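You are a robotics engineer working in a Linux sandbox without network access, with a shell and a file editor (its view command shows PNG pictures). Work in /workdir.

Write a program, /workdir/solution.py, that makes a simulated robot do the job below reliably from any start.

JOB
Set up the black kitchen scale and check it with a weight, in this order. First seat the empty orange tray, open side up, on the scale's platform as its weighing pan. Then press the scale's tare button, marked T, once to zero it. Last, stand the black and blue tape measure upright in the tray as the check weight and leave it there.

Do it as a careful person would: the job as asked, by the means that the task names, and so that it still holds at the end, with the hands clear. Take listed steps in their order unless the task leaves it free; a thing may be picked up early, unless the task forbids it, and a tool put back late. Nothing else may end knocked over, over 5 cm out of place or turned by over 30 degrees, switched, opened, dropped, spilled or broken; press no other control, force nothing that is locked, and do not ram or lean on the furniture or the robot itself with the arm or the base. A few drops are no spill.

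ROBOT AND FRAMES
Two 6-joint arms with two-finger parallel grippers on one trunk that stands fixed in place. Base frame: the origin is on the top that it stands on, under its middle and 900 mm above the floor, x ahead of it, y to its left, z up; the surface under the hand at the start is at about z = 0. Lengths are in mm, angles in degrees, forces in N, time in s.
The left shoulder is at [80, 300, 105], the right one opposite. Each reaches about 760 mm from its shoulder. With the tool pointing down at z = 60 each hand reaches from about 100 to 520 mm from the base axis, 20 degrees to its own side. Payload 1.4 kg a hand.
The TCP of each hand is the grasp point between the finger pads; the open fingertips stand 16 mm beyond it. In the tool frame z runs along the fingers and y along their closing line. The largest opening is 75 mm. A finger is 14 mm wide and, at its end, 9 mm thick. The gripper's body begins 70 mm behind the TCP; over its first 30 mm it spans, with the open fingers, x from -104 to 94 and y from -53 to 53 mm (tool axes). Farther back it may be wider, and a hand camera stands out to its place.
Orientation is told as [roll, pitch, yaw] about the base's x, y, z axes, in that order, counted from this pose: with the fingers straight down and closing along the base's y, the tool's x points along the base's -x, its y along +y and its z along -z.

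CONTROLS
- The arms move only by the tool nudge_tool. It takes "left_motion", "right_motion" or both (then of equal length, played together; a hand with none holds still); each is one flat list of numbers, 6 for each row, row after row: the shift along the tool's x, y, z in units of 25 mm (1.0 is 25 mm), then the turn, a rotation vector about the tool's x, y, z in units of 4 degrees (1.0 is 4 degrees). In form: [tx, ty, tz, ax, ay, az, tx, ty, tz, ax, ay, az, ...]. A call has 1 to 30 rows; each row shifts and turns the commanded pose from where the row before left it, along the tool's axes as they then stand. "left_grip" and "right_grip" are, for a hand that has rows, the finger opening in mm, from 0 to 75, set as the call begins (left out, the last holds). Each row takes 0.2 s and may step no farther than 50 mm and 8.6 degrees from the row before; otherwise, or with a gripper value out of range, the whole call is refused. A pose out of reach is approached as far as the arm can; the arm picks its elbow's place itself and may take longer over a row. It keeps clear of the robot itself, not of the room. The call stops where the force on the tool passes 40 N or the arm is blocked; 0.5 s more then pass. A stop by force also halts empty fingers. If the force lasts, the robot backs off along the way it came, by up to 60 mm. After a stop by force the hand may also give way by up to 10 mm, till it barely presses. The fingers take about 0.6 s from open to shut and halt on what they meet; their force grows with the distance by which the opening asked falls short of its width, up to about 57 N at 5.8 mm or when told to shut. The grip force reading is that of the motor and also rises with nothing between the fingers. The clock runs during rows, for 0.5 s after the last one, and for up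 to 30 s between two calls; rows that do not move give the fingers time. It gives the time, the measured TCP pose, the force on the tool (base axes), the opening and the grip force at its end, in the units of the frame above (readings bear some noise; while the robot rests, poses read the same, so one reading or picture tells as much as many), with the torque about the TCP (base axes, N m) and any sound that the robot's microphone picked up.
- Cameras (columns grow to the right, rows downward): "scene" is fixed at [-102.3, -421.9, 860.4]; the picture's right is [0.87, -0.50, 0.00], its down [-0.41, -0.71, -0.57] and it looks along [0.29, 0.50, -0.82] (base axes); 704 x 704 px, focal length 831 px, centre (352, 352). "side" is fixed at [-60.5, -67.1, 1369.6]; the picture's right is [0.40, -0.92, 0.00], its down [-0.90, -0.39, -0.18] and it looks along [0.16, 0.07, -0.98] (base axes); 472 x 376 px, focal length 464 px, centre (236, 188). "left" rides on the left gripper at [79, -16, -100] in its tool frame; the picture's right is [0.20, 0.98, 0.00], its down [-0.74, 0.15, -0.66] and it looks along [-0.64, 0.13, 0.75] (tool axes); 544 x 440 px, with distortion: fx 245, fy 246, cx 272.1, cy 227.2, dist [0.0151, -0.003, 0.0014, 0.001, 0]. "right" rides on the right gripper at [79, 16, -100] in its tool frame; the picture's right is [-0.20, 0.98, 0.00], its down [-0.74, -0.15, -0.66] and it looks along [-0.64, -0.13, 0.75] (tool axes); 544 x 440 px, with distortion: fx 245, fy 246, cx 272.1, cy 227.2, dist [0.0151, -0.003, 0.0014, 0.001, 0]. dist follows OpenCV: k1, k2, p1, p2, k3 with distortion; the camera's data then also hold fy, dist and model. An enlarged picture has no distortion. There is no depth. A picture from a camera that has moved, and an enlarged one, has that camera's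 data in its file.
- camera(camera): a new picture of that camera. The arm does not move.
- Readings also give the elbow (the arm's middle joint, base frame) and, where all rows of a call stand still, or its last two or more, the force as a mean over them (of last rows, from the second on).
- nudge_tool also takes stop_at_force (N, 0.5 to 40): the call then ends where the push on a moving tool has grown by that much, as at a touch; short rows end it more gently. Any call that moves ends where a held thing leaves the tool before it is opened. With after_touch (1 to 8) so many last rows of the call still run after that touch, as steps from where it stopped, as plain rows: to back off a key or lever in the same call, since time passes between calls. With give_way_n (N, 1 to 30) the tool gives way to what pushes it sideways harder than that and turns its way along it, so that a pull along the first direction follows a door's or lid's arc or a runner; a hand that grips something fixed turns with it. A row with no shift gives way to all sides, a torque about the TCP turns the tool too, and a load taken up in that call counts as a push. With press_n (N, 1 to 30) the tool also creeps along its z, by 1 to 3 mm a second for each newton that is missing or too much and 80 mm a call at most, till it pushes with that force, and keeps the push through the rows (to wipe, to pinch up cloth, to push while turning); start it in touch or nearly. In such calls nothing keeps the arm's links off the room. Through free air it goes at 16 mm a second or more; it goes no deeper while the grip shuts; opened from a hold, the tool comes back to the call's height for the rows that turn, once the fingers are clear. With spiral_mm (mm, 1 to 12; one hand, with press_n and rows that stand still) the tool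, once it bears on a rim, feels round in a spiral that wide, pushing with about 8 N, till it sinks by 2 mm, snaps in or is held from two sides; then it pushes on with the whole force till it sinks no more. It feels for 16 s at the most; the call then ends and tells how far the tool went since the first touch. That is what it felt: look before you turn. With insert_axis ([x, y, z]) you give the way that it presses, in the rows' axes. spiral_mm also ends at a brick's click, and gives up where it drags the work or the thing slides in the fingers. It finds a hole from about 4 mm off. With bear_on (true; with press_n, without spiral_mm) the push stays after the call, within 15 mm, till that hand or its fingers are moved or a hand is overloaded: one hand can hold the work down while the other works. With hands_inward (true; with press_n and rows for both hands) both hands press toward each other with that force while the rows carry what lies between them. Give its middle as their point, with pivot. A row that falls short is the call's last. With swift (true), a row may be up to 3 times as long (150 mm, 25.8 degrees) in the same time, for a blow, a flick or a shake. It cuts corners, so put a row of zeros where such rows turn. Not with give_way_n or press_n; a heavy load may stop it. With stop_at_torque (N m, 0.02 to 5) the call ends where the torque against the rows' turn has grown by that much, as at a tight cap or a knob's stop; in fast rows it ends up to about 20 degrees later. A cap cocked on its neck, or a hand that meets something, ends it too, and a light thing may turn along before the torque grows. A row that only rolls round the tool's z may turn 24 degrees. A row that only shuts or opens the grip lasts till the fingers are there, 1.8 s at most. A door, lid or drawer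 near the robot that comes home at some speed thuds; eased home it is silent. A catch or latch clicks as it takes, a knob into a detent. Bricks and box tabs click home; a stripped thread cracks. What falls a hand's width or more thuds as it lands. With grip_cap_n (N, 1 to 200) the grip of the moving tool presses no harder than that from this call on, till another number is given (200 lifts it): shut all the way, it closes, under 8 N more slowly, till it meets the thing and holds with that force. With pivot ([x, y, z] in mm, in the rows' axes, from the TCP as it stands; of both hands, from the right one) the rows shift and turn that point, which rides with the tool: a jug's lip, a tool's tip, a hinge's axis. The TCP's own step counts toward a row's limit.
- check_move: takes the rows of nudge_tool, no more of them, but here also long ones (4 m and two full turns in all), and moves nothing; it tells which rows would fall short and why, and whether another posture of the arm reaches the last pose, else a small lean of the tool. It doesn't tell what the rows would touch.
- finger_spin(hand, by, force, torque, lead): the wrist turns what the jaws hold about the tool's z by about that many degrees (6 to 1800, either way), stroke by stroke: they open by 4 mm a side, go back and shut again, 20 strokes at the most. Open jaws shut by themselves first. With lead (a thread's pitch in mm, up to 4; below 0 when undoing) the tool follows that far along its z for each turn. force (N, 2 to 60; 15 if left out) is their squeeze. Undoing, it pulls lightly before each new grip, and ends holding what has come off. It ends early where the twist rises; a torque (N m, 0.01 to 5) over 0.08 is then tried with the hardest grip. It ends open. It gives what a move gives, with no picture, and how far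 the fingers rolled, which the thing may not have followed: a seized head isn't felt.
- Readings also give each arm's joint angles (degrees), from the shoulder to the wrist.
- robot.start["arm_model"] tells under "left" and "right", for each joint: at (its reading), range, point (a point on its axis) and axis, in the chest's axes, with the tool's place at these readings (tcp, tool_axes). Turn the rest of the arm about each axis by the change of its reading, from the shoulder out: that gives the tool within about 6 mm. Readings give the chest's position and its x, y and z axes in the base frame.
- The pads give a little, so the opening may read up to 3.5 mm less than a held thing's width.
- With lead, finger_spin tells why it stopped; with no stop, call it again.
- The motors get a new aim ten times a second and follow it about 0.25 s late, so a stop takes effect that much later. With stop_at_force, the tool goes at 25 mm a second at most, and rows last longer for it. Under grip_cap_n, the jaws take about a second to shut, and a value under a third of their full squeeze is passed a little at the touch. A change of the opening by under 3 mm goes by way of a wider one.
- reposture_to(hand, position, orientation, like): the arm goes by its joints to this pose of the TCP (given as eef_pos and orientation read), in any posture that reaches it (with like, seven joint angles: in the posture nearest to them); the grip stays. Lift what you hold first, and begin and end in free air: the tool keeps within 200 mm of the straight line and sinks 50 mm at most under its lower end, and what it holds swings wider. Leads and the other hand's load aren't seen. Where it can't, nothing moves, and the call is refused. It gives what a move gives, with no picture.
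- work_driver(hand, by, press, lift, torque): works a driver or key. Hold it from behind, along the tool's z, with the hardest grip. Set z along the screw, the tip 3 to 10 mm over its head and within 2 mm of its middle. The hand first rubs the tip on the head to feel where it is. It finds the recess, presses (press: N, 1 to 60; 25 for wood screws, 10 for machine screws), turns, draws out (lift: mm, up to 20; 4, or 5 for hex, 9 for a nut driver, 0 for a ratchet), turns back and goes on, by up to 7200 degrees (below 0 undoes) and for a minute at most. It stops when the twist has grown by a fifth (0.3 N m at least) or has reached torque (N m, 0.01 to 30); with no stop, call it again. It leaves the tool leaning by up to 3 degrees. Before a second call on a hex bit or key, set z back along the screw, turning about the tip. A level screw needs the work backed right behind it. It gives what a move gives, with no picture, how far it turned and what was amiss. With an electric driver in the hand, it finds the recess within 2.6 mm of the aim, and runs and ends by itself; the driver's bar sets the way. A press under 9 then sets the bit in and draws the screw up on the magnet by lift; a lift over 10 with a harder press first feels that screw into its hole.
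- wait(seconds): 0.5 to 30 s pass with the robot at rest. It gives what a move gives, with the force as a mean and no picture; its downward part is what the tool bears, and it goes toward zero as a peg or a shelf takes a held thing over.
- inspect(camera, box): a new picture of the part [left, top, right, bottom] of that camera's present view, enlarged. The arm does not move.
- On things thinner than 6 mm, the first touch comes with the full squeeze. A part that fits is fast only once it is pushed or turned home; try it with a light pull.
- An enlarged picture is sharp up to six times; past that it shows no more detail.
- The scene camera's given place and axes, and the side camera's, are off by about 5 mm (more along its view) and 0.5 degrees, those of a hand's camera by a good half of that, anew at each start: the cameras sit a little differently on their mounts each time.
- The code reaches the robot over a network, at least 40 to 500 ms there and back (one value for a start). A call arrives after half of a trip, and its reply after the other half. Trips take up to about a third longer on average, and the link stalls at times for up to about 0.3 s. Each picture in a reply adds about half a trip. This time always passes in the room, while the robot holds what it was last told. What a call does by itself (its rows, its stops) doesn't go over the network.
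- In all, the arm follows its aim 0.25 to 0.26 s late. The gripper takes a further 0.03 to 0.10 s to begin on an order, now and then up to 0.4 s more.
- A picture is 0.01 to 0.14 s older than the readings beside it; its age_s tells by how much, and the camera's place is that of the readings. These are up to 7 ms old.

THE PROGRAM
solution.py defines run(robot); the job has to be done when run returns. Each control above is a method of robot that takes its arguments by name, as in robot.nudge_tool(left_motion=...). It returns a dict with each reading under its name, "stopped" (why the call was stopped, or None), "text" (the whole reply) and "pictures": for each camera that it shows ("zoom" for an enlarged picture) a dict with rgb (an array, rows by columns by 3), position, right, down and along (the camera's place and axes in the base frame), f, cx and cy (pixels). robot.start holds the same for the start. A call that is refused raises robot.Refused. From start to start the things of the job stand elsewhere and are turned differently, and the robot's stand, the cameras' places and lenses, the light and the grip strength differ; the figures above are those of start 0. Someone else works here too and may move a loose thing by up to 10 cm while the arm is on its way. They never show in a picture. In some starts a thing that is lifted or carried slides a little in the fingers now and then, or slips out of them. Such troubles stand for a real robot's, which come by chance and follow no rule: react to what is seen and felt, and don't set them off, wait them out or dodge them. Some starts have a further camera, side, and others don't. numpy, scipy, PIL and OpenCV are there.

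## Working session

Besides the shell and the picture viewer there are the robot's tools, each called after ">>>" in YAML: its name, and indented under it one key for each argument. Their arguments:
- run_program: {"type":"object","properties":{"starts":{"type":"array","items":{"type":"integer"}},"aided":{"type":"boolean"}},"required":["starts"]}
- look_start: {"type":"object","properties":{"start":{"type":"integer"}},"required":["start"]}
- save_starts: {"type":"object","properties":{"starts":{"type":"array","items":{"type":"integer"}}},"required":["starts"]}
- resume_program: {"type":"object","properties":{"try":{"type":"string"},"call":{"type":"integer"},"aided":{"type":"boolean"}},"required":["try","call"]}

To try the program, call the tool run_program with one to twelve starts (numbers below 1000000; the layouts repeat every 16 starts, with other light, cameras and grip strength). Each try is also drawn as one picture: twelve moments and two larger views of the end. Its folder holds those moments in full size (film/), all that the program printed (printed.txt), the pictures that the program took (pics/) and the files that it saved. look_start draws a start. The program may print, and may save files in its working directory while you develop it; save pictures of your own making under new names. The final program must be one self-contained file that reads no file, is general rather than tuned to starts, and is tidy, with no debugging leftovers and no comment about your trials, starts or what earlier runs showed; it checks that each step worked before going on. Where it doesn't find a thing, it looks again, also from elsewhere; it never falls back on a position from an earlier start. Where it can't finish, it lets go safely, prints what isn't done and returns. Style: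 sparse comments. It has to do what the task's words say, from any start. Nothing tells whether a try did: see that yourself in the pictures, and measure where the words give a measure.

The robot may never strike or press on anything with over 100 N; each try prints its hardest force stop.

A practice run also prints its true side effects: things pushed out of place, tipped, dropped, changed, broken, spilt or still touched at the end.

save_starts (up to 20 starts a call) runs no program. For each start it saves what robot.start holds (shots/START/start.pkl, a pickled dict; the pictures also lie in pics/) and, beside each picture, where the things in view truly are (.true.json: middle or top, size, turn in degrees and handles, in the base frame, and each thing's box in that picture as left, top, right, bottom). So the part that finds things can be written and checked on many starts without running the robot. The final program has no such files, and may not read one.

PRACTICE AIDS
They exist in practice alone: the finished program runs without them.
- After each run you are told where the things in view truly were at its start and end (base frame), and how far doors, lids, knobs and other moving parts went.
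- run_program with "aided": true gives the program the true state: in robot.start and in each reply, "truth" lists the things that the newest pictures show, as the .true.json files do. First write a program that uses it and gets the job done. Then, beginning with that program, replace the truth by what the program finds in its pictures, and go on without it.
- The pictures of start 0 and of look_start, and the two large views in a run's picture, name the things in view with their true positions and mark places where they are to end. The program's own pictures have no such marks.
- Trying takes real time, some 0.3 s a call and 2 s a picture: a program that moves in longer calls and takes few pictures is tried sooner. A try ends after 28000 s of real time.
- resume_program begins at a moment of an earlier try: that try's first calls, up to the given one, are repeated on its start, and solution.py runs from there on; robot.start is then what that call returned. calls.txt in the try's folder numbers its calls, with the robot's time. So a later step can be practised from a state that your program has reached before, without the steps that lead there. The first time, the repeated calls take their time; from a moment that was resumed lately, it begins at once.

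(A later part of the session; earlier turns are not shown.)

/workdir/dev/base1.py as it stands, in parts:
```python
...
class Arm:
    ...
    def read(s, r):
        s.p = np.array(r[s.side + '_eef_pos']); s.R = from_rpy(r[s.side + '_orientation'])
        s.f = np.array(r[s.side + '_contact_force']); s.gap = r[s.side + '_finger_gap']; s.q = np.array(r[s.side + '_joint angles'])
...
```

```bash
cd /workdir/dev; cat p3_motion.py p4_cell.py
```

```text
# ---------------------------------------------------------------- the arms

class Setback(Exception):
    """A step went wrong; the job looks again and goes on from what it finds."""


TUCKED = (-12.0, 95.0, 85.0)
CLUTTER = 42.0
ROOMY = 25.0
GUARD = 7.0
MAST_SOLIDS = [(solid, UPRIGHT) for solid in MAST_FOOT]
OPEN = 75.0
LEAST_GAP = {TRAY: 1.0, TAPE: 20.0}


class Room:
    """What one arm has to keep clear of."""

    def __init__(self, arm, poses, without=None):
        self.side, self.offsets = arm.side, arm.offsets[:6]
        self.solids = MAST_SOLIDS + [(m.solid, pose) for m, pose in poses.items() if m is not without]
        self.balls = spheres(MAST_POLE + arm.other.pieces(arm.other.parking))
        stops = [poses[m] for m in (TAPE, TRAY, SCALE) if m in poses] + [*arm.cell.vacated.values()] + [arm.origin] * bool(arm.held)
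        stops = [place(pose)[:2] for pose in stops]
        self.track = np.vstack([strut(a, b, 30) for a in stops for b in stops]) if stops else np.zeros((1, 2))

    def margin(self, pieces, solids):
        points, radii = spheres(pieces)
        nearest = (cdist(points, self.balls[0]) - self.balls[1]).min(1)
        for solid, pose in solids:
            nearest = np.minimum(nearest, distance(solid, pose, points))
        return (nearest - radii).min()

    def headroom(self, pieces):
        """Margin over clutter, which is taken to be low near the things of the job and taller away from them."""
        points, radii = spheres(pieces)
        away = cdist(points[:, :2], self.track).min(1) + radii / 2
        return (points[:, 2] - radii - CLUTTER - np.clip(1.3 * (away - 120), 0, 100)).min()

    def clearance(self, q, gap, working=False, load=()):
        """Least margin round the arm; working fingers may go down among the clutter."""
        tool, arm = forward(self.side, q), link_pieces(self.side, q)
        tips, back = finger_pieces(gap), palm_pieces(self.side, gap) + camera_pieces(self.side)
        fingers, body = moved(tool, tips + list(load)), moved(tool, back)
        (hand, thick), (own, wide) = spheres(fingers + body), spheres(arm[:2])
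        if hand[:, 2].min() < 3:
            return -math.inf
        # The robot stops the hand short of the mast by its own readings; that is a hindrance, but no collision.
        guarded = 3 * np.logaddexp(0, (self.margin(moved(forward(self.side, q - self.offsets), tips + back), MAST_SOLIDS) - GUARD) / 3)
        return min(self.margin(fingers + body + arm[1:], self.solids), self.headroom(body if working else body + fingers) + 10,
                   (cdist(hand, own) - wide - thick[:, None]).min(), guarded)


class Arm:
    """One arm. Its readings are off by joint offsets, which are learnt from what its camera sees."""

    def __init__(self, cell, side):
        self.cell, self.side = cell, side
        self.offsets = np.zeros(9)
        self.cov = np.diag([1.0, 1, 1, 2, 3, 3, 2.5, 2.5, 2.5]) ** 2
        self.learnt_at = self.joints_read
        self.held, self.hold, self.origin = None, None, None
        self.parking = self.tucked(55.0 * SIDES[side])
        self.mounted(cell.readings['pictures'][side])

    @property
    def other(self):
        return next(arm for arm in self.cell.arms if arm is not self)

    def reading(self, name):
        return self.cell.readings[f'{self.side}_{name}']

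    @property
    def gap(self):
        return self.reading('finger_gap')

    @property
    def joints_read(self):
        a, s = self.reading('joint angles'), SIDES[self.side]
        return np.array([-s * a[0], a[1], a[3], a[4], s * (a[5] - 90), s * a[6]])

    @property
    def joints(self):
        return self.joints_read + self.offsets[:6]

    @property
    def pose(self):
        return forward(self.side, self.joints)

    @property
    def load(self):
        return self.pose @ inv(self.hold)

    def pieces(self, q):
        hand = finger_pieces(self.gap) + palm_pieces(self.side, self.gap) + camera_pieces(self.side)
        return moved(forward(self.side, q), hand) + link_pieces(self.side, q)

    def slack(self, q):
        """How near any joint comes to its limit."""
        return min((q - self.offsets[:6] - JOINT_LOW).min(), (JOINT_HIGH + self.offsets[:6] - q).min())

    def solve(self, T, spare=0.0):
        """Joint angles for a pose, or None if any comes within spare of its limit."""
        q = inverse(self.side, T, 511 - 2.5 * spare)
        return q if q is not None and self.slack(q) > spare else None

    def swing(self, stops):
        """A path that runs evenly through the joints from stop to stop."""
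        path = []
        for a, b in zip(stops, stops[1:]):
            poses = [forward(self.side, q) for q in np.linspace(a, b, 7)]
            steps = 6 * max(max(d / 40, t / 7.5) for d, t in map(apart, poses, poses[1:]))
            path += list(np.linspace(a, b, 2 + int(steps))[1:])
        return path

    def glide(self, start, end, step, via=(), spare=0.0):
        """A path along straight lines that turns the tool the way round that its wrist allows, or None."""
        a, b = inverse(self.side, start, 516), self.solve(end, spare)
        if a is None or b is None:
            return None
        yaw = (b - a)[[0, 5]].sum()
        rest = turn('z', -yaw) @ end
        corners = np.array([place(start), *via, place(end)])
        along = np.r_[0, np.cumsum(np.linalg.norm(np.diff(corners, axis=0), axis=1) + 1e-6)]
        path = []
        for s in np.linspace(0, 1, 2 + int(max(along[-1] / step, max(abs(yaw), apart(start, end)[1]) * 4 / step)))[1:]:
            T = turn('z', s * yaw) @ blend(start, rest, s)
            T[:3, 3] = [np.interp(s * along[-1], along, c) for c in corners.T]
            path.append(self.solve(T, min(spare - 1, 2)))
        return None if any(q is None for q in path) else path

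    def rows(self, path):
        if path is None:
            raise Setback(f'the {self.side} hand cannot get there')
        poses = [forward(self.side, q) for q in [self.joints_read, *np.clip(np.array(path) - self.offsets[:6], JOINT_LOW, JOINT_HIGH)]]
        rows = []
        for a, b in zip(poses, poses[1:]):
            d, t = apart(a, b)
            stops = [blend(a, b, s) for s in np.linspace(0, 1, 2 + int(max(d / 48, t / 8.3)))]
            rows += [np.r_[place(inv(p) @ n) / 25, rotvec(p, n) / 4] for p, n in zip(stops, stops[1:])]
        return rows

    def nudge(self, rows, gap=None, **options):
        if gap is not None:
            options[f'{self.side}_grip'] = float(min(gap, OPEN))
        stopped = self.cell.call('nudge_tool', **{f'{self.side}_motion': [float(v) for v in np.ravel(rows)]}, **options)['stopped']
        if self.held and self.gap < LEAST_GAP[self.held]:
            raise Setback(f'the {self.held.name} slipped out of the fingers')
        return stopped

    def follow(self, path, gap=None, chunk=12, **options):
        if path is None:
            raise Setback(f'the {self.side} hand cannot get there')
        for part in np.array_split(np.array(path), math.ceil(len(path) / chunk)):
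            stopped = self.nudge(self.rows(part)[:30], gap, **options)
            gap = None
            if stopped:
                raise Setback(f'the {self.side} arm was stopped: {stopped}')
        if apart(self.pose, forward(self.side, path[-1]))[0] > 30:
            raise Setback(f'the {self.side} hand fell short')

    def go(self, T, step=20.0, gap=None, **options):
        self.follow(self.glide(self.pose, T, step), gap, **options)

    def settle(self, T, within=2.0):
        for _ in range(2):
            if max(apart(self.pose, T)) > within:
                self.go(T, 10)

    def upward(self, height):
        """The row that moves the tool straight up."""
        return np.r_[self.pose[2, :3] * height / 25, 0, 0, 0]

    def lower(self, T):
        """Go down in short steps to a pose, or until something bears the tool."""
        free = self.reading('contact_force')[2]
        for _ in range(20):
            height, force = place(self.pose)[2] - place(T)[2], self.reading('contact_force')[2]
            if height < 1.5 or force > max(free + 3, 0.5):
                break
            free = min(free, force)
            self.nudge(self.rows(self.glide(self.pose, shift(z=max(height - 5, 0)) @ T, 10))[:27] + [np.zeros(6)] * 3)

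    def withdraw(self):
        """Back off along the fingers, leaning the hand if the wrist needs it."""
        ends = (self.pose @ shift(z=-back) @ turn('y', -tilt) for back in (50, 35, 20) for tilt in (0, 6, 12))
        self.follow(next(filter(None, (self.glide(self.pose, end, 12) for end in ends)), None))

    def grip(self, gap):
        self.nudge(np.zeros((4, 6)), gap)

    @staticmethod
    def tucked(azimuth, roll=0.0):
        return np.array([azimuth, *TUCKED, 0.0, roll])

    def way_out(self, room, q, gap):
        """Small steps of the joints from q toward more room."""
        steps, trail = np.array([(*s, 0, 0) for s in itertools.product((-2, 0, 2), (-2, 0, 2), (-3, 0, 3), (-3, 0, 3))]), [q]
        while room.clearance(trail[-1], gap) < ROOMY and len(trail) < 12:
            trail.append(max(trail[-1] + steps, key=lambda p: room.clearance(p, gap) + 5 * min(self.slack(p) - 2, 0)))
        return trail

    def travel(self, goal, gap=None):
        """Move the empty hand to the joint angles goal by the shortest of a few ways that leaves enough room."""
        if goal is None:
            raise Setback(f'the {self.side} hand cannot get there')
        if goal is not self.parking:
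            self.other.park()
        room, wide = Room(self, self.cell.poses), max(self.gap, gap or 0)
        out, back = self.way_out(room, self.joints, wide), self.way_out(room, goal, wide)[::-1]
        a, b = out[-1], back[0]
        middle = (a + b) / 2
        ends, high = (self.tucked(a[0], a[5]), self.tucked(b[0], b[5])), self.tucked(middle[0], middle[5])
        ways = [[], [(middle + high) / 2], [high], [(a + ends[0]) / 2, (b + ends[1]) / 2], ends,
                [ends[0], self.tucked(a[0]), self.tucked(b[0]), ends[1]]]
        paths = [self.swing([a, *way, b]) for way in ways]
        enough = min(ROOMY + 10, room.clearance(a, wide) - 2, room.clearance(b, wide) - 2)
        margins = [min(enough, *(room.clearance(q, wide) for q in path)) for path in paths]
        if max(margins) < min(enough, 5):
            raise Setback(f'no free way for the {self.side} arm')
        self.follow(out[1:] + paths[int(np.argmax(margins))] + back[1:], gap)

    def park(self):
        """Get out of the way; tells whether that took a move."""
        away = np.abs(self.joints - self.parking).max() > 12
        if away:
            self.travel(self.parking)
        return away

    def mounted(self, picture, tone=None):
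        """A view with the camera's place on the tool, whose error is learnt from where it shows the open fingers."""
        view, (roll, pitch, yaw) = View(picture, tone), self.reading('orientation')
        view.mount = inv(shift(*self.reading('eef_pos')) @ turn('z', yaw) @ turn('y', pitch) @ turn('x', roll) @ DOWN) @ view.pose
        def poses(x):
            return UPRIGHT, shift(*self.offsets[6:] + x[6:9]) @ view.mount @ twist(x[9:])
        if tone is None and self.gap > OPEN - 10 and self.cov[6:, 6:].trace() > 0.6:
            found = fit(view, finger_model(self.gap), poses, block_diag(self.cov, 0.1 * np.eye(3)), searches=(7, 5, 3, 2), noise=0.8)
            note('mount', self.side, found.x[6:], found.length, found.support, found.cov[6:9, 6:9].trace())
            if found.length > 170:
                self.offsets, self.cov = self.offsets + found.x[:9], found.cov[:9, :9]
        return view

    def view(self, box=None, tone=None):
        """A picture of the hand's camera, placed where the camera is believed to be."""
        if box is None:
            picture = self.cell.call('camera', camera=self.side)['pictures'][self.side]
        else:
            picture = self.cell.call('inspect', camera=self.side, box=box)['pictures']['zoom']
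        view = self.mounted(picture, tone)
        view.pose = self.camera(view, self.offsets)
        own = self.pieces(self.joints)
        return view.behind(own[:4], 4).behind(own[7:9] + self.other.pieces(self.other.joints) + MAST_POLE, 8)

    def camera(self, view, offsets):
        return forward(self.side, self.joints_read + offsets[:6]) @ shift(*offsets[6:]) @ view.mount

    def measure(self, view, model, pose, spread, start):
        """Fit a thing that is expected at pose, together with the arm's offsets and their scatter."""
        def poses(x):
            return displaced(model, pose, x), self.camera(view, self.offsets + x[6:15]) @ shift(*x[15:18]) @ twist(x[18:])
        travel = np.abs(self.joints_read - self.learnt_at)
        drift = np.r_[0.15 + 0.015 * travel + 0.006 * travel.max(), 0, 0, 0]
        cov = block_diag(np.diag(spread) ** 2, self.cov + np.diag(drift) ** 2, np.diag([1.2] * 3 + [0.5] * 3) ** 2)
        return fit(view, model, poses, cov, displacement(model, pose, start))

    def learn(self, view, found):
        self.offsets, self.cov, self.learnt_at = self.offsets + found.x[6:15], found.cov[6:15, 6:15], self.joints_read
        view.pose = self.camera(view, self.offsets)

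# ---------------------------------------------------------------- finding the things

NEIGHBOURS = (JAR, GLUE_STICK)

# Scatter of a believed pose, along and about the base's axes.
EXACT = 0.5, 0.5, 0.5, 0.3, 0.3, 0.3
CLOSE = 2.5, 2.5, 0.5, 0.4, 0.4, 2
ROUGH = 3.5, 3.5, 0.5, 0.4, 0.4, 1.5
UNKNOWN = 25, 25, 0.5, 0.4, 0.4, 15
ASKEW = 25, 25, 10, 10, 10, 15


class Cell:
    """The robot with its cameras, and what it knows of the bench."""

    def __init__(self, robot):
        self.robot, self.readings = robot, robot.start
        self.arms = [Arm(self, side) for side in SIDES]
        self.cameras = [name for name in ('scene', 'side') if name in robot.start['pictures']]
        self.aims, self.poses, self.spreads, self.vacated = {}, {}, {}, {}
        self.failed_grips, self.fallen = [], set()
        self.pressed, self.clicked, self.tared = False, False, False

    def call(self, control, **arguments):
        try:
            reply = getattr(self.robot, control)(**arguments)
        except self.robot.Refused as refusal:
            raise Setback(f'{control} was refused: {refusal}') from None
        if 'time_s' in reply:
            self.readings = reply
        return reply

    def fixed_view(self, camera, box=None, tone=None):
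        """A picture of a fixed camera, whose place is corrected by where it shows the mast."""
        if box is None:
            picture = self.call('camera', camera=camera)['pictures'][camera]
        else:
            picture = self.call('inspect', camera=camera, box=box)['pictures']['zoom']
        view, robot = View(picture, tone), MAST_POLE + [p for arm in self.arms for p in arm.pieces(arm.joints)]
        if box is None and camera not in self.aims:
            clear = view.behind(robot, 4)
            ring = fit_fixed(clear, RING, match(clear, RING, UPRIGHT, 26, [0])[1])
            note('ring', camera, RING, 0, ring, clear)
            if convincing(RING, ring):
                self.aims[camera] = shift(*-place(ring.pose))
        view.pose = self.aims.get(camera, UPRIGHT) @ view.pose
        return view.behind(robot, 4)

    def among_others(self, view, model):
        others = {SCALE: (TRAY, TAPE, JAR, RING), TRAY: (TAPE, JAR, RING), TAPE: (JAR, RING), RING: (TAPE,)}.get(model, ())
        poses = {RING: UPRIGHT, **self.poses, **{arm.held: arm.load for arm in self.arms if arm.held}}
        return view.behind([p for m in others if m in poses for p in moved(poses[m], body(m))], 3)

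    def covers(self, base, spot, margin=0.0):
        if base not in self.poses:
            return False
        x, y, _ = carry(inv(self.poses[base]), (spot[0], spot[1], 0))
        return abs(x) < base.solid.length / 2 + margin and abs(y) < base.solid.width / 2 + margin

    def resting(self, model, spot, stance):
        """The thing in that stance on whatever lies under the spot."""
        bases = {TRAY: {SCALE: SCALE.solid.height}, TAPE: {SCALE: SCALE.solid.height, TRAY: TRAY_FLOOR}}.get(model, {})
        return shift(spot[0], spot[1], sum(top for base, top in bases.items() if self.covers(base, spot))) @ stance

    def levelled(self, model, pose):
        stance = nearest_stance(model, pose)
        flat = pose @ inv(stance)
        return self.resting(model, place(flat), turn('z', heading(flat)) @ stance)

    def candidates(self, view, model, spots, reach):
        found = [match(view, model, self.resting(model, spot, stance), reach, range(0, model.symmetry, 12))
                 for spot in spots for stance in model.stances]
        return [self.levelled(model, pose) for score, pose in sorted(found, key=lambda f: -f[0])[:3] if score > 0.25]

    def spot(self, camera, view, model):
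        """Look for a thing in a fixed camera's picture, and make sure of it in an enlarged one."""
        for pose in self.candidates(self.among_others(view, model), model, likely_spots(view, model), 45):
            box = view.box(carry(pose, model.middle), model.radius + 45)
            if box:
                close = self.among_others(self.fixed_view(camera, box, view.tone), model)
                score, pose = match(close, model, pose, 15, range(0, model.symmetry, 6))
                found = fit_fixed(close, model, pose)
                note('fixed', camera, model, score, found, close)
                if score > 0.55 and convincing(model, found):
                    self.poses[model], self.spreads[model] = found.pose, ROUGH
                    return True
        return False

    def survey(self, models):
        """Find things with the fixed cameras; gives those that they don't show."""
        missing = list(models)
        for camera in self.cameras:
            if missing:
                view = self.fixed_view(camera)
                missing = [model for model in missing if not self.spot(camera, view, model)]
        return missing

    def accept(self, arm, view, model, found):
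        if model not in self.fallen and model not in NEIGHBOURS:
            arm.learn(view, found)
        self.poses[model], self.spreads[model] = found.pose, CLOSE

    def track(self, arm, view, model):
        """Measure a thing in a hand's picture near where it was last seen; one that has fallen may rest askew."""
        close, known, spread = self.among_others(view, model), self.poses[model], ASKEW
        if model not in self.fallen:
            known, spread = self.levelled(model, known), self.spreads[model]
        start = match(close, model, known, 60, range(-12, 13, 4) if model.symmetry > 1 else [0])[1]
        found = max((arm.measure(close, model, known, spread, s) for s in (known, start)), key=strength)
        if found.surprise > 25 and model not in self.fallen:
            found = arm.measure(close, model, self.levelled(model, found.pose), UNKNOWN, found.pose)
        note('hand', arm.side, model, found.surprise, found, close)
        if convincing(model, found, apart(found.pose, known)[0] < 25) and found.surprise < 25:
            self.accept(arm, view, model, found)
            return True
        return False

    def search(self, arm, view, model, spots, reach):
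        """Look for a thing in a hand's picture in any stance, also resting askew on something."""
        close = self.among_others(view, model)
        starts = self.candidates(close, model, spots, reach)
        for spread in [UNKNOWN] * (model not in self.fallen) + [ASKEW] * (model in (TRAY, TAPE)):
            fits = [arm.measure(close, model, start, spread, start) for start in starts]
            for found in sorted(fits, key=lambda f: -strength(f)):
                note('search', arm.side, model, found.surprise, found, close)
                if convincing(model, found) and found.surprise < 25:
                    if spread is ASKEW:
                        self.fallen.add(model)
                    self.accept(arm, view, model, found)
                    return True
        return False

    def take_bearing(self, arm, view):
        """Learn the arm's offsets from the mast's ring."""
        close = self.among_others(view, RING)
        found = max((arm.measure(close, RING, UPRIGHT, EXACT, s) for s in (UPRIGHT, match(close, RING, UPRIGHT, 30, [0])[1])), key=strength)
        note('bearing', arm.side, RING, found.surprise, found, close)
        if convincing(RING, found) and found.surprise < 25:
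            arm.learn(view, found)

    def look(self, arm, *models):
        view = arm.view()
        if math.hypot(*place(arm.pose)) < 260:
            self.take_bearing(arm, view)
        for model in models:
            if not self.track(arm, view, model) and not self.search(arm, view, model, [place(self.poses[model])], 120):
                del self.poses[model]
                raise Setback(f'the {model.name} is not where it was')
        for neighbour in NEIGHBOURS:
            if neighbour not in self.poses:
                self.search(arm, view, neighbour, [s for s in likely_spots(view, neighbour, 3) if not self.covers(TRAY, s, 25)], 45)
            elif math.dist(place(self.poses[neighbour]), place(arm.pose)) < 260:
                self.track(arm, view, neighbour)
        return view

    def find(self, *models):
        """Locate whatever is not known: from the fixed cameras, then with the arms out of the way, then from the hands."""
        missing = self.survey(m for m in models if m not in self.poses)
        if missing and any([arm.park() for arm in self.arms]):
            missing = self.survey(missing)
        for azimuth, arm in itertools.product((-10, -60, -95, 55, 110), self.arms):
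            if missing:
                arm.travel(arm.tucked(azimuth * SIDES[arm.side]), OPEN)
                view = arm.view()
                seen = [model for model in missing if self.search(arm, view, model, likely_spots(view, model), 45)]
                self.spreads.update(dict.fromkeys(seen, UNKNOWN))
                missing = self.survey(model for model in missing if model not in seen)
        if missing:
            raise Setback(f'the {missing[0].name} was not found')
```

```bash
cd /workdir/dev; cat p5_plan.py p6_job.py; cat build.py hook.py exp5.py
```

```text
# ---------------------------------------------------------------- planning

# A hold is the tool's pose in the thing's frame; the fingers come down at entry and go on to it from there.
Hold = namedtuple('Hold', 'pose entry gap cost')
# A seat is the thing's pose in the frame of base, or on the bench if that is None.
Seat = namedtuple('Seat', 'base pose cost')
Plan = namedtuple('Plan', 'score room arm hold seat')
CARRY_HEIGHT = 60.0
TIPS = -10, 10, -18, 18


def holds(model, pose):
    if model is TRAY:
        walls = (0, 53, 0), (180, 53, 0), (90, 73.5, 15), (270, 73.5, 15)
        spots = [(turn('z', yaw) @ shift(0, out, 31), 32.0, cost) for yaw, out, cost in walls]
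    else:
        spots = [(shift(z=42), 68.0, 0), (shift(z=52), 54.0, 8), (shift(-8, 0, 44), 60.0, 8), (shift(8, 0, 44), 60.0, 8)]
        spots += [(shift(z=32.5) @ turn('x', angle) @ shift(z=9), OPEN, 10) for angle in (-90, 90)]
    ways = [(spot @ pointing(yaw, tilt), 0, gap, cost + 0.1 * abs(tilt))
            for spot, gap, cost in spots for yaw in (0, 180) for tilt in range(-10, 40, 5)]
    if model is TAPE:
        ways += [(shift(0, aside, 27) @ pointing(yaw, tilt) @ shift(z=-7), 38, OPEN, 15 + 0.06 * aside ** 2)
                 for aside in (-10, -5, 0, 5, 10) for yaw in (90, 270) for tilt in range(-70, 75, 5)]
    return [Hold(T, shift(z=lead) @ T if lead else T, gap, cost) for T, lead, gap, cost in ways if lean(pose @ T) > 125]


def seats(model):
    """Where a thing is to end."""
    if model is TRAY:
        return [Seat(SCALE, PLATFORM @ turn('z', yaw), 0 if yaw % 180 else 4) for yaw in range(0, 360, 90)]
    return [Seat(TRAY, shift(z=TRAY_FLOOR) @ turn('z', yaw), 3 * abs(math.sin(math.radians(yaw)))) for yaw in range(0, 360, 15)]


def stopovers(cell, model):
    """Bare places on the bench where a thing can be put down to be gripped anew; one where it has been is the last resort."""
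    options = [Seat(None, cell.vacated[model], 70)] if model in cell.vacated else []
    if model is TAPE and TRAY in cell.vacated:
        spot = cell.vacated[TRAY]
        been = any(apart(spot, known[model])[0] < 60 for known in (cell.poses, cell.vacated) if model in known)
        options += [Seat(None, spot @ turn('z', yaw), 70 if been else 30) for yaw in range(0, 360, 30)]
    return options


def tipped(model, seat, hold, angle):
    """The seat tipped about the fingers' closing line onto an edge, from where the thing settles by itself."""
    pose = displaced(model, seat.pose, np.r_[0, 0, 0, angle * (seat.pose @ hold)[:3, 1]])
    return Seat(seat.base, shift(z=lowest(model, seat.pose) - lowest(model, pose)) @ pose, seat.cost + abs(angle))


def goal(cell, seat):
    return seat.pose if seat.base is None else cell.poses[seat.base] @ seat.pose


def lifted(model, pose):
    """Where a carry begins or ends; the tape measure has to clear the tray's rim as well."""
    return shift(z=CARRY_HEIGHT - (lowest(model, pose) if model is TRAY else 0)) @ pose


def ease(arm, room, T, gap, backs=(90, 70, 50)):
    """Clearance at a working pose and on the way back from it along the fingers, and the pose at the end of that way."""
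    q = arm.solve(T, 4)
    for back in backs if q is not None else ():
        hover = T @ shift(z=-back)
        up = arm.solve(hover, 4)
        if up is not None:
            return min(ROOMY, room.clearance(q, gap, True), room.clearance(up, gap, True)) - 0.1 * (backs[0] - back), hover
    return -math.inf, None


def carry_path(arm, model, hold, start, end, spare=0.0):
    """The lowest way with enough room from one pose of a held thing to another, if possible not over the tare button."""
    room, load = Room(arm, arm.cell.poses, model), moved(inv(hold), outline(model))
    a, b = place(start @ hold), place(end @ hold)
    across = np.cross(b - a, (0, 0, 1)) / max(math.dist(a[:2], b[:2]), 1)
    button = place(arm.cell.poses[SCALE] @ BUTTON)[:2] if SCALE in arm.cell.poses else np.full(2, math.inf)
    best = min(room.clearance(arm.joints, 30, load=load) - 3, 0) if arm.held else 0.0, None
    for up, aside in itertools.product((0, 25, 55), (0, 40, -40, 80, -80)):
        bend = aside * across + (0, 0, up)
        path = arm.glide(start @ hold, end @ hold, 22, (a + 0.25 * (b - a) + bend, a + 0.75 * (b - a) + bend), spare)
        if path:
            margin = min(ROOMY, *(room.clearance(q, 30, load=load) for q in path[:-1] or path))
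            wide = min(math.dist(place(forward(arm.side, q) @ inv(hold))[:2], button) for q in path)
            strain = 1 + 0.2 * max(5 - min(map(arm.slack, path)), 0) + 0.006 * max(60 - wide, 0)
            best = max(best, ((margin - 0.08 * up - 0.03 * abs(aside)) / strain, path), key=lambda b: b[0])
    return best[1]


def placings(arm, room, model, hold, options, angles):
    """The seats that the hand reaches with this hold, each with its clearance."""
    options = [tipped(model, seat, hold.pose, angle) if angle else seat for seat in options for angle in angles]
    rated = [(ease(arm, room, goal(arm.cell, seat) @ hold.pose, hold.gap, (60, 50))[0], seat) for seat in options]
    return [(put, seat) for put, seat in rated if put > 0]


def room_to_pick(arm, room, pose, hold):
    return min(ease(arm, room, pose @ T, hold.gap)[0] for T in (hold.pose, hold.entry))


def merit(pick, put):
    return min(pick, put) + 0.3 * (pick + put) + 10 * math.log(min(pick, put, 10) / 10)


def plans(cell, model, pose, options, angles):
    """Plans from the best down; the seats of a hold are rated only once it could be the best."""
    rooms, queue = {arm: Room(arm, cell.poses, model) for arm in cell.arms}, []
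    for arm, hold in itertools.product(cell.arms, holds(model, pose)):
        pick = room_to_pick(arm, rooms[arm], pose, hold)
        failed = sum(40 / (1 + (math.hypot(*apart(T, pose @ hold.pose)) / 20) ** 2) for by, T in cell.failed_grips if by is arm)
        if pick > 0:
            queue.append(Plan(merit(pick, ROOMY) - hold.cost - failed, pick, arm, hold, None))
    while queue:
        queue.sort(key=lambda plan: plan.score)
        plan = queue.pop()
        if plan.seat:
            yield plan
        else:
            queue += [plan._replace(score=plan.score - merit(plan.room, ROOMY) + merit(plan.room, put) - seat.cost, seat=seat)
                      for put, seat in placings(plan.arm, rooms[plan.arm], model, plan.hold, options, angles)]


def laid_out(cell):
    """Ways to lay a tape measure that has fallen over on the tray's old place, such that it can be stood up from there."""
    def prospect(pose):
        return next((plan.score for plan in plans(cell, TAPE, pose, seats(TAPE), TIPS)), -math.inf)
    pose = cell.poses[TAPE]
    if lean(pose) < 45 or TRAY not in cell.vacated:
        return []
    spot = shift(*place(cell.vacated[TRAY]))
    if math.dist(carry(pose, TAPE.middle), place(spot)) < 35 and prospect(pose) > -50:
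        return []
    options = [spot @ turn('z', yaw) @ nearest_stance(TAPE, pose) for yaw in range(0, 360, 30)]
    return [Seat(None, pose, -30 - score) for pose, score in zip(options, map(prospect, options)) if score > -40]


def choose(cell, model, options):
    """The best arm, hold and seat; a thing is set down tipped only if nothing else can be done."""
    start = lifted(model, cell.poses[model])
    for angles in (0,), TIPS:
        for plan in itertools.islice(plans(cell, model, cell.poses[model], options, angles), 30):
            if carry_path(plan.arm, model, plan.hold.pose, start, lifted(model, goal(cell, plan.seat)), 6):
                note('plan', plan.arm.side, model, plan.score, plan.room, plan, None)
                return plan
    cell.spreads[model] = UNKNOWN
    raise Setback(f'no way found to move the {model.name}')


def choose_seat(arm, gap, options):
    """The best seat for what the hand holds, as it holds it, and the way there."""
    cell, model = arm.cell, arm.held
    rated = placings(arm, Room(arm, cell.poses, model), model, Hold(arm.hold, arm.hold, gap, 0), options, (0, *TIPS))
    for _, seat in sorted(rated, key=lambda r: r[1].cost - r[0] + 0.1 * apart(arm.load, goal(cell, r[1]))[1])[:8]:
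        if carry_path(arm, model, arm.hold, arm.load, lifted(model, goal(cell, seat))):
            note('seat', seat.base, place(seat.pose), heading(seat.pose), lean(seat.pose))
            return seat
    raise Setback(f'no place found to put the {model.name} down')


def viewpoint(cell, model, aslant=0):
    """The arm and its joint angles for a clear look at a thing; the scale is seen from its front, turned by aslant."""
    middle, best = shift(*carry(cell.poses[model], model.middle)), (0.0, None, None)
    for arm in cell.arms:
        room, effort = Room(arm, cell.poses), 0.02 * math.dist(place(arm.pose), place(middle))
        for yaw, tilt in itertools.product(range(-180, 180, 15), range(0, 40, 5)):
            q = arm.solve(middle @ pointing(yaw, tilt) @ shift(0.25 * model.radius, 0, -130), 4)
            if q is not None:
                askew = abs((yaw - aslant - heading(cell.poses[model]) + 180) % 360 - 180) if model is SCALE else abs(q[5])
                score = min(room.clearance(q, OPEN), 40) + 20 - 0.3 * tilt - 0.2 * askew - effort
                best = max(best, (score, arm, q), key=lambda b: b[0])
    if best[1] is None:
        raise Setback(f'no hand can get a view of the {model.name}')
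    return best[1:]


def press_pose(cell):
    """The arm and its tool's pose, in the scale's frame, with the shut fingertips on the tare button."""
    best = 0.0, None, None
    for arm in cell.arms:
        room, effort = Room(arm, cell.poses, SCALE), 0.02 * math.dist(place(arm.pose), place(cell.poses[SCALE]))
        for yaw, tilt in itertools.product(range(-180, 180, 15), range(0, 30, 5)):
            press = BUTTON @ pointing(yaw, tilt) @ shift(-min(tilt, 5), 0, -FINGERTIP)
            score = ease(arm, room, cell.poses[SCALE] @ press, 0, (70, 50))[0] + 10 - 0.3 * tilt - 0.12 * abs(yaw) - effort
            best = max(best, (score, arm, press), key=lambda b: b[0])
    if best[1] is None:
        raise Setback('no hand can get at the tare button')
    return best[1:]

# ---------------------------------------------------------------- the job

MOST_STEPS, MOST_REPEATS = 20, 5


def approach(cell, model, options):
    """Bring a hand close over a thing, planning anew whenever it turns out to lie elsewhere."""
    for _ in range(5):
        plan, planned = choose(cell, model, options), cell.poses[model]
        arm, hold = plan.arm, plan.hold
        near = hold.entry @ shift(z=-(42 if model is TRAY else 50 if hold.entry is hold.pose else 35))
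        cell.failed_grips.append((arm, planned @ hold.pose))
        arm.travel(arm.solve(ease(arm, Room(arm, cell.poses, model), planned @ hold.entry, hold.gap)[1]), hold.gap)
        for close in (False, True):
            cell.look(arm, model)
            off, angle = apart(planned, cell.poses[model])
            room = room_to_pick(arm, Room(arm, cell.poses, model), cell.poses[model], hold)
            if off > 25 or angle > 10 or room < min(plan.room - 2, 3):
                cell.failed_grips.pop()
                if close:
                    arm.withdraw()
                break
            arm.settle(cell.poses[model] @ near)
        else:
            return plan
    raise Setback(f'the {model.name} does not stay in place')


def pick(cell, model, options):
    plan = approach(cell, model, options)
    arm, hold = plan.arm, plan.hold
    if hold.entry is not hold.pose:
        arm.go(cell.poses[model] @ hold.entry, 6, stop_at_force=16)
        cell.look(arm, model)
        arm.settle(cell.poses[model] @ hold.entry, 1.0)
    pose, cell.spreads[model] = cell.poses[model], UNKNOWN
    arm.go(pose @ hold.pose, 6, stop_at_force=16)
    if apart(arm.pose, pose @ hold.pose)[0] > 8:
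        raise Setback(f'the fingers did not get round the {model.name}')
    arm.grip(0)
    note('gripped', arm.gap, place(inv(pose) @ arm.pose))
    if arm.gap < LEAST_GAP[model]:
        raise Setback(f'the fingers missed the {model.name}')
    cell.failed_grips.pop()
    del cell.poses[model]
    if lean(pose) < 3 and place(pose)[2] < 3:
        cell.vacated[model] = pose
    arm.held, arm.hold, arm.origin = model, inv(pose) @ arm.pose, pose
    arm.go(lifted(model, pose) @ arm.hold, 12)
    return plan


def check_hold(arm, view):
    """Measure how the tray sits in the fingers, where it may have slid or swung about their closing line."""
    def poses(x):
        return arm.pose @ shift(*x[:3]) @ twist(x[3:]) @ inv(arm.hold), view.pose
    starts = [(along, 0, out, 0, angle, 0) for along in (0, -15, 15) for out in (0, 10) for angle in (0, -15, 15)]
    found = max((fit(view, TRAY, poses, np.diag([12.0, 3, 8, 3, 15, 2]) ** 2, start) for start in starts),
                key=lambda f: strength(f) - 2 * f.surprise)
    note('held', arm.side, TRAY, f'{found.x} gap {arm.gap}', found, view)
    if convincing(TRAY, found, True):
        arm.hold = inv(found.pose) @ arm.pose


def put(cell, arm, gap, options, seat=None):
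    """Carry the held thing to a seat, set it down there and let go."""
    model, arrived = arm.held, False
    for _ in range(5):
        view = arm.view() if model is TRAY or arrived and seat.base else None
        if model is TRAY:
            check_hold(arm, view)
        if arrived and seat.base and not cell.track(arm, view, seat.base):
            cell.spreads[seat.base] = UNKNOWN
            raise Setback(f'the {seat.base.name} is not where it was')
        if seat is None or not placings(arm, Room(arm, cell.poses, model), model, Hold(arm.hold, arm.hold, gap, 0), [seat], (0,)):
            seat, arrived = choose_seat(arm, gap, options), False
        above = lifted(model, goal(cell, seat))
        if arrived and max(apart(arm.load, above)) < 25:
            break
        # The wrist sags anew as it tilts, so such a way is corrected more often.
        arm.follow(carry_path(arm, model, arm.hold, arm.load, above), chunk=7 if abs(lean(above) - lean(arm.load)) < 25 else 2)
        arrived = True
    else:
        raise Setback(f'the {model.name} does not stay in the fingers')
    end = goal(cell, seat) @ arm.hold
    arm.go(shift(z=16) @ end, 10)
    arm.lower(end if model is TRAY else shift(z=-7) @ end)
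    note('set down', place(arm.load) - place(goal(cell, seat)), arm.reading('contact_force'))
    release(cell, arm, gap)


def release(cell, arm, gap):
    model = arm.held
    cell.poses[model], cell.spreads[model], arm.held = cell.levelled(model, arm.load), UNKNOWN, None
    arm.grip(gap)
    arm.withdraw()


def move(cell, model, options):
    """Take a thing to one of these seats or, failing that, to a place where it can be gripped anew."""
    plan = pick(cell, model, options + stopovers(cell, model))
    put(cell, plan.arm, plan.hold.gap, options + stopovers(cell, model), plan.seat)
    cell.fallen.discard(model)


def examine(cell, *models, aslant=0):
    """Go and look at things from close by."""
    arm, joints = viewpoint(cell, models[0], aslant)
    if np.abs(joints - arm.joints).max() > 6 or arm.gap < OPEN - 10:
        arm.travel(joints, OPEN)
    return arm, cell.look(arm, *models)


def on_scale(cell):
    return [model for model in (SCALE, TRAY, TAPE) if model in cell.poses and cell.covers(SCALE, place(cell.poses[model]))]


def press(cell):
    arm, touch = press_pose(cell)
    arm.travel(arm.solve(cell.poses[SCALE] @ touch @ shift(z=-50)), 0)
    for _ in range(4):
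        cell.look(arm, SCALE, TRAY)
        if not tray_seated(cell, 13):
            cell.spreads[TRAY] = UNKNOWN
            raise Setback('the tray no longer sits on the platform')
        above = shift(z=14) @ cell.poses[SCALE] @ touch
        if apart(arm.pose, above)[0] < 8:
            break
        arm.go(above)
    else:
        raise Setback('the fingers do not come over the tare button')
    arm.settle(above)
    note('above', place(arm.pose) - place(above))
    cell.pressed = True
    arm.nudge([arm.upward(-2.5)] * 11 + [arm.upward(10)] * 3, stop_at_force=8, after_touch=3)
    cell.clicked = 'click' in cell.readings['text']
    note('pressed', cell.clicked, place(arm.pose), [l for l in cell.readings['text'].split('\n') if 'touch' in l])
    arm.withdraw()


def tare(cell):
    """Press the button, and again only if the display shows that the press did not take."""
    if not cell.pressed:
        press(cell)
    shown = []
    for aslant in (0, 30, -30):
        arm, view = examine(cell, *on_scale(cell), aslant=aslant)
        box = view.box(carry(cell.poses[SCALE], DISPLAY.mean(0)), 50)
        shown.append(box and read_display(arm.view(box, view.tone), cell.poses[SCALE]))
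        note('digits', shown)
        if shown[-1] == 1 or shown[-1] and not cell.clicked:
            break
    cell.tared = cell.pressed = 1 in shown or cell.clicked and not any(shown)
    if not cell.tared:
        raise Setback('the scale does not show zero')


def tray_seated(cell, slack=9):
    """Whether the tray sits on the platform; once the scale is zeroed, a somewhat larger offset is left alone."""
    if TRAY not in cell.poses or SCALE not in cell.poses:
        return False
    pose, slack = inv(cell.poses[SCALE] @ PLATFORM) @ cell.poses[TRAY], 15 if cell.pressed else slack
    return math.hypot(*place(pose)) < slack and lean(pose) < 4 and abs((heading(pose) + 45) % 90 - 45) < slack


def tape_standing(cell):
    if TAPE not in cell.poses or TRAY not in cell.poses:
        return False
    pose = inv(cell.poses[TRAY]) @ cell.poses[TAPE]
    x, y, _ = np.abs(carry(pose, outline(TAPE)[0].points)).max(0)
    return lean(pose) < 10 and x < TRAY.solid.length / 2 + 3 and y < TRAY.solid.width / 2 + 3


def undone(cell):
    steps = (('the tray is not seated on the platform', tray_seated(cell)), ('the scale is not zeroed', cell.tared),
             ('the tape measure does not stand in the tray', tape_standing(cell)))
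    return [text for text, done in steps if not done]


def free_hands(cell):
    """After a setback, put down what is still held and back the fingers off."""
    for arm in cell.arms:
        if arm.held and arm.gap >= LEAST_GAP[arm.held]:
            put(cell, arm, arm.gap + 25, stopovers(cell, arm.held) + [Seat(None, arm.origin, 50)])
        elif arm.held:
            cell.fallen |= {arm.held} & {TRAY}
            release(cell, arm, OPEN)
        elif place(arm.pose)[2] < 90:
            arm.grip(max(arm.gap, 32))
            arm.withdraw()


def advance(cell):
    """Check what is in doubt and take the next step; tells whether the job is done."""
    cell.find(SCALE, TRAY, *[TAPE] * cell.tared)
    if any(cell.spreads[model] is not CLOSE for model in on_scale(cell)):
        examine(cell, *on_scale(cell))
    for model in (TRAY, TAPE):
        if model in cell.poses and cell.spreads[model] is UNKNOWN:
            examine(cell, model)
    note('state', undone(cell), place(inv(cell.poses[SCALE] @ PLATFORM) @ cell.poses[TRAY]))
    if not tray_seated(cell):
        if TAPE in cell.poses and cell.covers(TRAY, place(cell.poses[TAPE])):
            move(cell, TAPE, laid_out(cell))
        else:
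            move(cell, TRAY, seats(TRAY))
    elif not cell.tared:
        tare(cell)
    elif not tape_standing(cell):
        move(cell, TAPE, seats(TAPE) + laid_out(cell))
    else:
        return True
    return False


def finish(cell):
    """Leave nothing in the fingers, and the arms out of the way."""
    for arm in cell.arms:
        with suppress(Setback):
            if arm.held:
                arm.lower(shift(z=-lowest(arm.held, arm.load)) @ arm.pose)
        with suppress(Setback):
            if arm.held:
                release(cell, arm, arm.gap + 25)
    for arm in cell.arms:
        with suppress(Setback):
            arm.park()


def run(robot):
    cell = Cell(robot)
    with suppress(Setback):
        for arm in cell.arms:
            arm.follow(arm.swing([arm.joints, arm.tucked(arm.joints[0]), arm.parking]), chunk=25)
        cell.survey((JAR, GLUE_STICK, SCALE, TRAY, TAPE))
    upset, setbacks = False, Counter()
    for _ in range(MOST_STEPS):
        try:
            if upset:
                free_hands(cell)
                upset = False
            if advance(cell):
                break
        except Setback as setback:
            note('SETBACK', str(setback))
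            print(f'Setback: {setback}.')
            upset = True
            setbacks[str(setback)] += 1
            if max(setbacks.values()) == MOST_REPEATS:
                break
    finish(cell)
    print('Not done: ' + '; '.join(undone(cell)) + '.' if undone(cell) else 'Done.')
import sys,glob,re
src='\n'.join(open(p).read() for p in sorted(glob.glob('/workdir/dev/p[0-9]_*.py')))
open('/workdir/dev/sol.py','w').write(src)
if len(sys.argv)==1: src=re.sub(r'(?m)^ *note\(.*\n','',src)
for extra in sys.argv[1:]: src+='\n'+open('/workdir/dev/'+extra).read()
open('/workdir/solution.py','w').write(src)

import pickle, traceback, time as _time
_LOG, _TXT = [], []
np.set_printoptions(precision=1, suppress=True, linewidth=220)
_STATE = {'truth': {}, 't': 0.0}
def _fmt(a):
    if isinstance(a, Model): return a.name
    if isinstance(a, Fit):
        t = _STATE['truth'].get(_STATE.get('m')); e = ''
        return f'sup {a.support:.2f} len {a.length:.0f}/{a.marks:.0f} at {place(a.pose)} yaw {heading(a.pose):.1f} lean {lean(a.pose):.1f}'
    if isinstance(a, Plan): return f'hold {place(a.hold.pose)} yaw {heading(a.hold.pose @ DOWN):.0f} tilt {np.degrees(np.arcsin(-a.hold.pose[2, 0])):.0f} gap {a.hold.gap} seat {place(a.seat.pose)} {heading(a.seat.pose):.0f} {lean(a.seat.pose):.0f}'
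    if isinstance(a, (float, np.floating)): return f'{a:.2f}'
    return str(a)
def note(*args):
    line = f'[{len(_LOG)}] ' + ' '.join(_fmt(a) for a in args if not isinstance(a, View) and a is not None)
    _TXT.append(line)
    if isinstance(args[-1], View):
        v, m, f = args[-1], args[2], args[4]
        im = v.rgb[:, :, ::-1].copy()
        cs, _ = cv2.findContours((v.depth < 1e4).astype(np.uint8), cv2.RETR_LIST, cv2.CHAIN_APPROX_NONE); cv2.drawContours(im, cs, -1, (255, 0, 255), 1)
        if f is not None:
            for p in m.parts:
                uv, _ = v.project(carry(f.pose, p.points), getattr(f, 'camera', None))
                cv2.polylines(im, [np.round((uv[hull(uv)] - .5) * 8).astype(np.int32)], True, (0, 255, 0), 1, cv2.LINE_AA, 3)
        cv2.imwrite(f'fit_{len(_LOG):03d}_{len(_TXT):03d}_{args[0]}_{m.name[:4]}.jpg', im)
class _Robot:
    def __init__(s, robot):
        s._r, s.start, s.Refused = robot, robot.start, robot.Refused
        _LOG.append(('start', {}, dict(robot.start)))
    def __getattr__(s, name):
        def f(**k):
            r = getattr(s._r, name)(**k)
            _LOG.append((name, k, dict(r)))
            extra = [f'{a}: {b}' for a, b in r.items() if any(w in a for w in ('reach', 'sound', 'hear', 'short'))]
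            if r.get('stopped') or extra: _TXT.append(f'[{len(_LOG)}] ! {r.get("stopped")} {extra}')
            if 'truth' in r and r.get('pictures'):
                th = r['truth']['things'] if isinstance(r['truth'], dict) else r['truth']
                _TXT.append(f'[{len(_LOG)}]    true ' + ' '.join(f"{o['name'][-7:]} {o.get('centre', o.get('top'))} {o.get('yaw')} {o.get('tilt', '')}" for o in th if o['name'] in ('printed tray', 'tape measure', 'kitchen scale pan')).replace('.0', ''))
            return r
        return f
_run = run
def run(robot):
    try:
        _run(_Robot(robot))
    except Exception:
        _TXT.append(traceback.format_exc()); print(traceback.format_exc()[-600:])
    finally:
        pickle.dump(_LOG, open('log.pkl', 'wb')); open('notes.txt', 'w').write('\n'.join(_TXT) + '\n')

import os
_EXP = {}
def _mode(cell):
    if 'mode' not in _EXP:
        k = int(cell.robot.start['pictures']['scene']['rgb'].sum())
        _EXP['rng'] = np.random.default_rng(k)
        _EXP['mode'] = dict(m.split(':') for m in open('/workdir/tmp/modes.txt').read().split()).get(os.getcwd().split('start')[-1], '')
        note('MODE', _EXP['mode'], os.getcwd())
    return _EXP['mode']
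def _once(cell, m):
    if m in _mode(cell) and m not in _EXP:
        _EXP[m] = 1
        return True
def _corrupt(cell, model, d):
    a = _EXP['rng'].uniform(0, 6.28)
    cell.poses[model] = displaced(model, cell.poses[model], np.array([d * np.cos(a), d * np.sin(a), 0, 0, 0, _EXP['rng'].uniform(-25, 25)]))
    note('DROP corrupt', model, place(cell.poses[model]), heading(cell.poses[model]))
_nudge = Arm.nudge
def _dropper(self, rows, gap=None, **options):
    if self.held is TRAY:
        _EXP['n'] = _EXP.get('n', 0) + 1
        if _EXP['n'] == 1 and _once(self.cell, 'A') or _EXP['n'] == 2 and _once(self.cell, 'B') or _EXP['n'] == 3 and _once(self.cell, 'b'):
            _nudge(self, rows, gap, **options)
            note('DROP', place(self.load))
            self.cell.call('nudge_tool', **{f'{self.side}_motion': [0.0] * 6, f'{self.side}_grip': 20.0})
            return _nudge(self, np.zeros((3, 6)), 0)
    return _nudge(self, rows, gap, **options)
Arm.nudge = _dropper
_move = move
def move(cell, model, options):
    if model is TRAY and _once(cell, 'C'): _corrupt(cell, TRAY, 100)
    if model is TAPE and _once(cell, 'D'): _corrupt(cell, TAPE, 100)
    if model is TRAY and _once(cell, 'E'): _corrupt(cell, SCALE, 70)
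    if model is TAPE and _once(cell, 'F'): _corrupt(cell, TRAY, 40)
    return _move(cell, model, options)
_init = Cell.__init__
def _init2(self, robot):
    _init(self, robot)
    if _once(self, 'G'): self.cameras = ['scene']; note('DROP no side')
Cell.__init__ = _init2
```

```bash
cd /workdir/dev; echo "171:BG 164:G" > /workdir/tmp/modes.txt; python3 build.py hook.py exp5.py; python3 -c "import ast;ast.parse(open('/workdir/solution.py').read())"
```

```text
(no output)
```

>>> run_program:
  starts: [171,164]
  aided: true

```text
start 171: the program ran to its end; ended at 384 s after 137 calls; force stops 0; side effects: none; picture: runs/023_start171/film.png
truly, at the start (base frame, mm): printed tray middle [240.0, 159.0, 15.0], turned 0.0 degrees; kitchen scale pan top [498.0, 120.0, 18.0], turned -90.0 degrees; kitchen scale tare button middle [394.0, 65.0, 19.0], slid to -0.0 (shut 0.0, open 2.0); tape measure middle [83.0, -7.0, 33.0], turned -84.0 degrees; dryer heat dial middle [432.0, 350.0, 57.0], turned to 0.0 degrees (shut 0.0, open 180.0); failed print middle [370.0, 353.0, 9.0], turned -90.0 degrees; scorched coaster middle [350.0, 265.0, 3.0], turned -82.0 degrees; cleaning cloth middle [298.0, -272.0, 1.0]; sponge middle [510.0, 248.0, 16.0]; glue stick cap middle [230.0, 280.0, 79.0], turned -90.0 degrees; glass cleaner bottle middle [480.0, -320.0, 112.0], turned 110.0 degrees; glue stick middle [230.0, 280.0, 39.0], turned -90.0 degrees; dryer start button middle [435.0, 480.0, 53.0], slid to -0.0 (shut 0.0, open 2.0); glass cleaner bottle trigger middle [490.0, -349.0, 180.0], turned to -0.0 degrees (shut 0.0, open 20.0); spool dryer middle [559.0, 410.0, 46.0], turned -90.0 degrees; printed cube middle [270.0, -135.0, 10.0], turned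 95.0 degrees
truly, at the end (base frame, mm): printed tray middle [495.0, 114.0, 33.0], turned 89.0 degrees; kitchen scale pan top [498.0, 120.0, 18.0], turned -90.0 degrees; kitchen scale tare button middle [394.0, 65.0, 19.0], slid to -0.0 (shut 0.0, open 2.0); tape measure middle [499.0, 118.0, 55.0], turned -1.0 degrees; pair of laser goggles middle [299.0, 464.0, 25.0], turned -86.0 degrees; glue stick cap middle [230.0, 280.0, 79.0], turned -90.0 degrees; clip lever middle [201.0, 337.0, 10.0], turned to -0.0 degrees (shut 0.0, open 35.0); binder clip middle [201.0, 334.0, 5.0], turned 10.0 degrees; plywood coaster middle [225.0, 580.0, 3.0], turned -87.0 degrees; glue stick middle [230.0, 280.0, 39.0], turned -90.0 degrees; failed print middle [370.0, 353.0, 9.0], turned -90.0 degrees; dryer start button middle [435.0, 480.0, 53.0], slid to -0.0 (shut 0.0, open 2.0); clip lever middle [387.0, 549.0, 10.0], turned to -0.0 degrees (shut 0.0, open 35.0); binder clip middle [384.0, 547.0, 5.0], turned -60.0 degrees; dryer heat dial middle [432.0, 350.0, 57.0], turned to 0.0 degrees (shut 0.0, open 180.0); engraver mains cord middle [322.0, 661.0, 21.0]
truly, parts that move: kitchen scale tare button slides from 0 (shut) to 2 (open) mm: -0 at the start, -0 to -0 on the way, -0 at the end; dryer heat dial turns from 0 (shut) to 180 (open) degrees: 0 at the start, 0 to 0 on the way, 0 at the end; dryer start button slides from 0 (shut) to 2 (open) mm: -0 at the start, -0 to -0 on the way, -0 at the end; glass cleaner bottle trigger turns from 0 (shut) to 20 (open) degrees: -0 at the start, -0 to -0 on the way, -0 at the end; clip lever turns from 0 (shut) to 35 (open) degrees: -0 at the start, -0 to -0 on the way, -0 at the end; clip lever turns from 0 (shut) to 35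 (open) degrees: -0 at the start, -0 to -0 on the way, -0 at the end; clip lever turns from 0 (shut) to 35 (open) degrees: -0 at the start, -0 to -0 on the way, -0 at the end; dryer lid turns from 0 (shut) to 100 (open) degrees: -0 at the start, -0 to -0 on the way, -0 at the end
Setback: the tray slipped out of the fingers.
Done.

start 164: the program ran to its end; ended at 488 s after 134 calls; force stops 0; side effects: none; picture: runs/023_start164/film.png
truly, at the start (base frame, mm): printed tray middle [190.0, 109.0, 15.0], turned 0.0 degrees; kitchen scale pan top [448.0, 70.0, 18.0], turned -90.0 degrees; kitchen scale tare button middle [344.0, 15.0, 19.0], slid to -0.0 (shut 0.0, open 2.0); tape measure middle [26.0, -139.0, 33.0], turned -18.0 degrees; dryer heat dial middle [382.0, 300.0, 57.0], turned to 0.0 degrees (shut 0.0, open 180.0); printed block middle [400.0, -250.0, 18.0], turned -90.0 degrees; printed cup middle [400.0, -150.0, 38.0], turned -90.0 degrees; failed print middle [320.0, 303.0, 9.0], turned -90.0 degrees; printed knob middle [300.0, -175.0, 13.0], turned 132.0 degrees; glass cleaner bottle middle [430.0, -370.0, 112.0], turned 110.0 degrees; dryer lid middle [533.0, 360.0, 98.0], turned to -0.0 degrees (shut 0.0, open 100.0); dryer start button middle [385.0, 430.0, 53.0], slid to -0.0 (shut 0.0, open 2.0); spool dryer middle [509.0, 360.0, 46.0], turned -90.0 degrees; sponge middle [460.0, 198.0, 16.0]; lid middle [410.0, -50.0, 94.0], turned -90.0 degrees; scorched coaster middle [300.0, 215.0, 3.0], turned -82.0 degrees
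truly, at the end (base frame, mm): printed tray middle [451.0, 75.0, 33.0], turned -90.0 degrees; kitchen scale pan top [448.0, 70.0, 18.0], turned -90.0 degrees; kitchen scale tare button middle [344.0, 15.0, 19.0], slid to -0.0 (shut 0.0, open 2.0); tape measure middle [455.0, 77.0, 55.0], turned -15.0 degrees; pair of laser goggles middle [249.0, 414.0, 25.0], turned -86.0 degrees; plywood coaster middle [175.0, 530.0, 3.0], turned -87.0 degrees; clip lever middle [337.0, 499.0, 10.0], turned to -0.0 degrees (shut 0.0, open 35.0); cleaning cloth middle [248.0, -322.0, 1.0]; glass cleaner bottle trigger middle [440.0, -399.0, 180.0], turned to -0.0 degrees (shut 0.0, open 20.0); binder clip middle [334.0, 497.0, 5.0], turned -60.0 degrees; clip lever middle [151.0, 287.0, 10.0], turned to -0.0 degrees (shut 0.0, open 35.0); glue stick cap middle [180.0, 230.0, 79.0], turned -90.0 degrees; binder clip middle [151.0, 284.0, 5.0], turned 10.0 degrees; glass cleaner bottle middle [430.0, -370.0, 112.0], turned 110.0 degrees; glue stick middle [180.0, 230.0, 39.0], turned -90.0 degrees; failed print middle [320.0, 303.0, 9.0], turned -90.0 degrees
truly, parts that move: kitchen scale tare button slides from 0 (shut) to 2 (open) mm: -0 at the start, -0 to -0 on the way, -0 at the end; dryer heat dial turns from 0 (shut) to 180 (open) degrees: 0 at the start, 0 to 0 on the way, 0 at the end; dryer lid turns from 0 (shut) to 100 (open) degrees: -0 at the start, -0 to -0 on the way, -0 at the end; dryer start button slides from 0 (shut) to 2 (open) mm: -0 at the start, -0 to -0 on the way, -0 at the end; glass cleaner bottle trigger turns from 0 (shut) to 20 (open) degrees: -0 at the start, -0 to -0 on the way, -0 at the end; clip lever turns from 0 (shut) to 35 (open) degrees: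 -0 at the start, -0 to -0 on the way, -0 at the end; clip lever turns from 0 (shut) to 35 (open) degrees: -0 at the start, -0 to -0 on the way, -0 at the end; clip lever turns from 0 (shut) to 35 (open) degrees: -0 at the start, -0 to -0 on the way, -0 at the end
Done.
```

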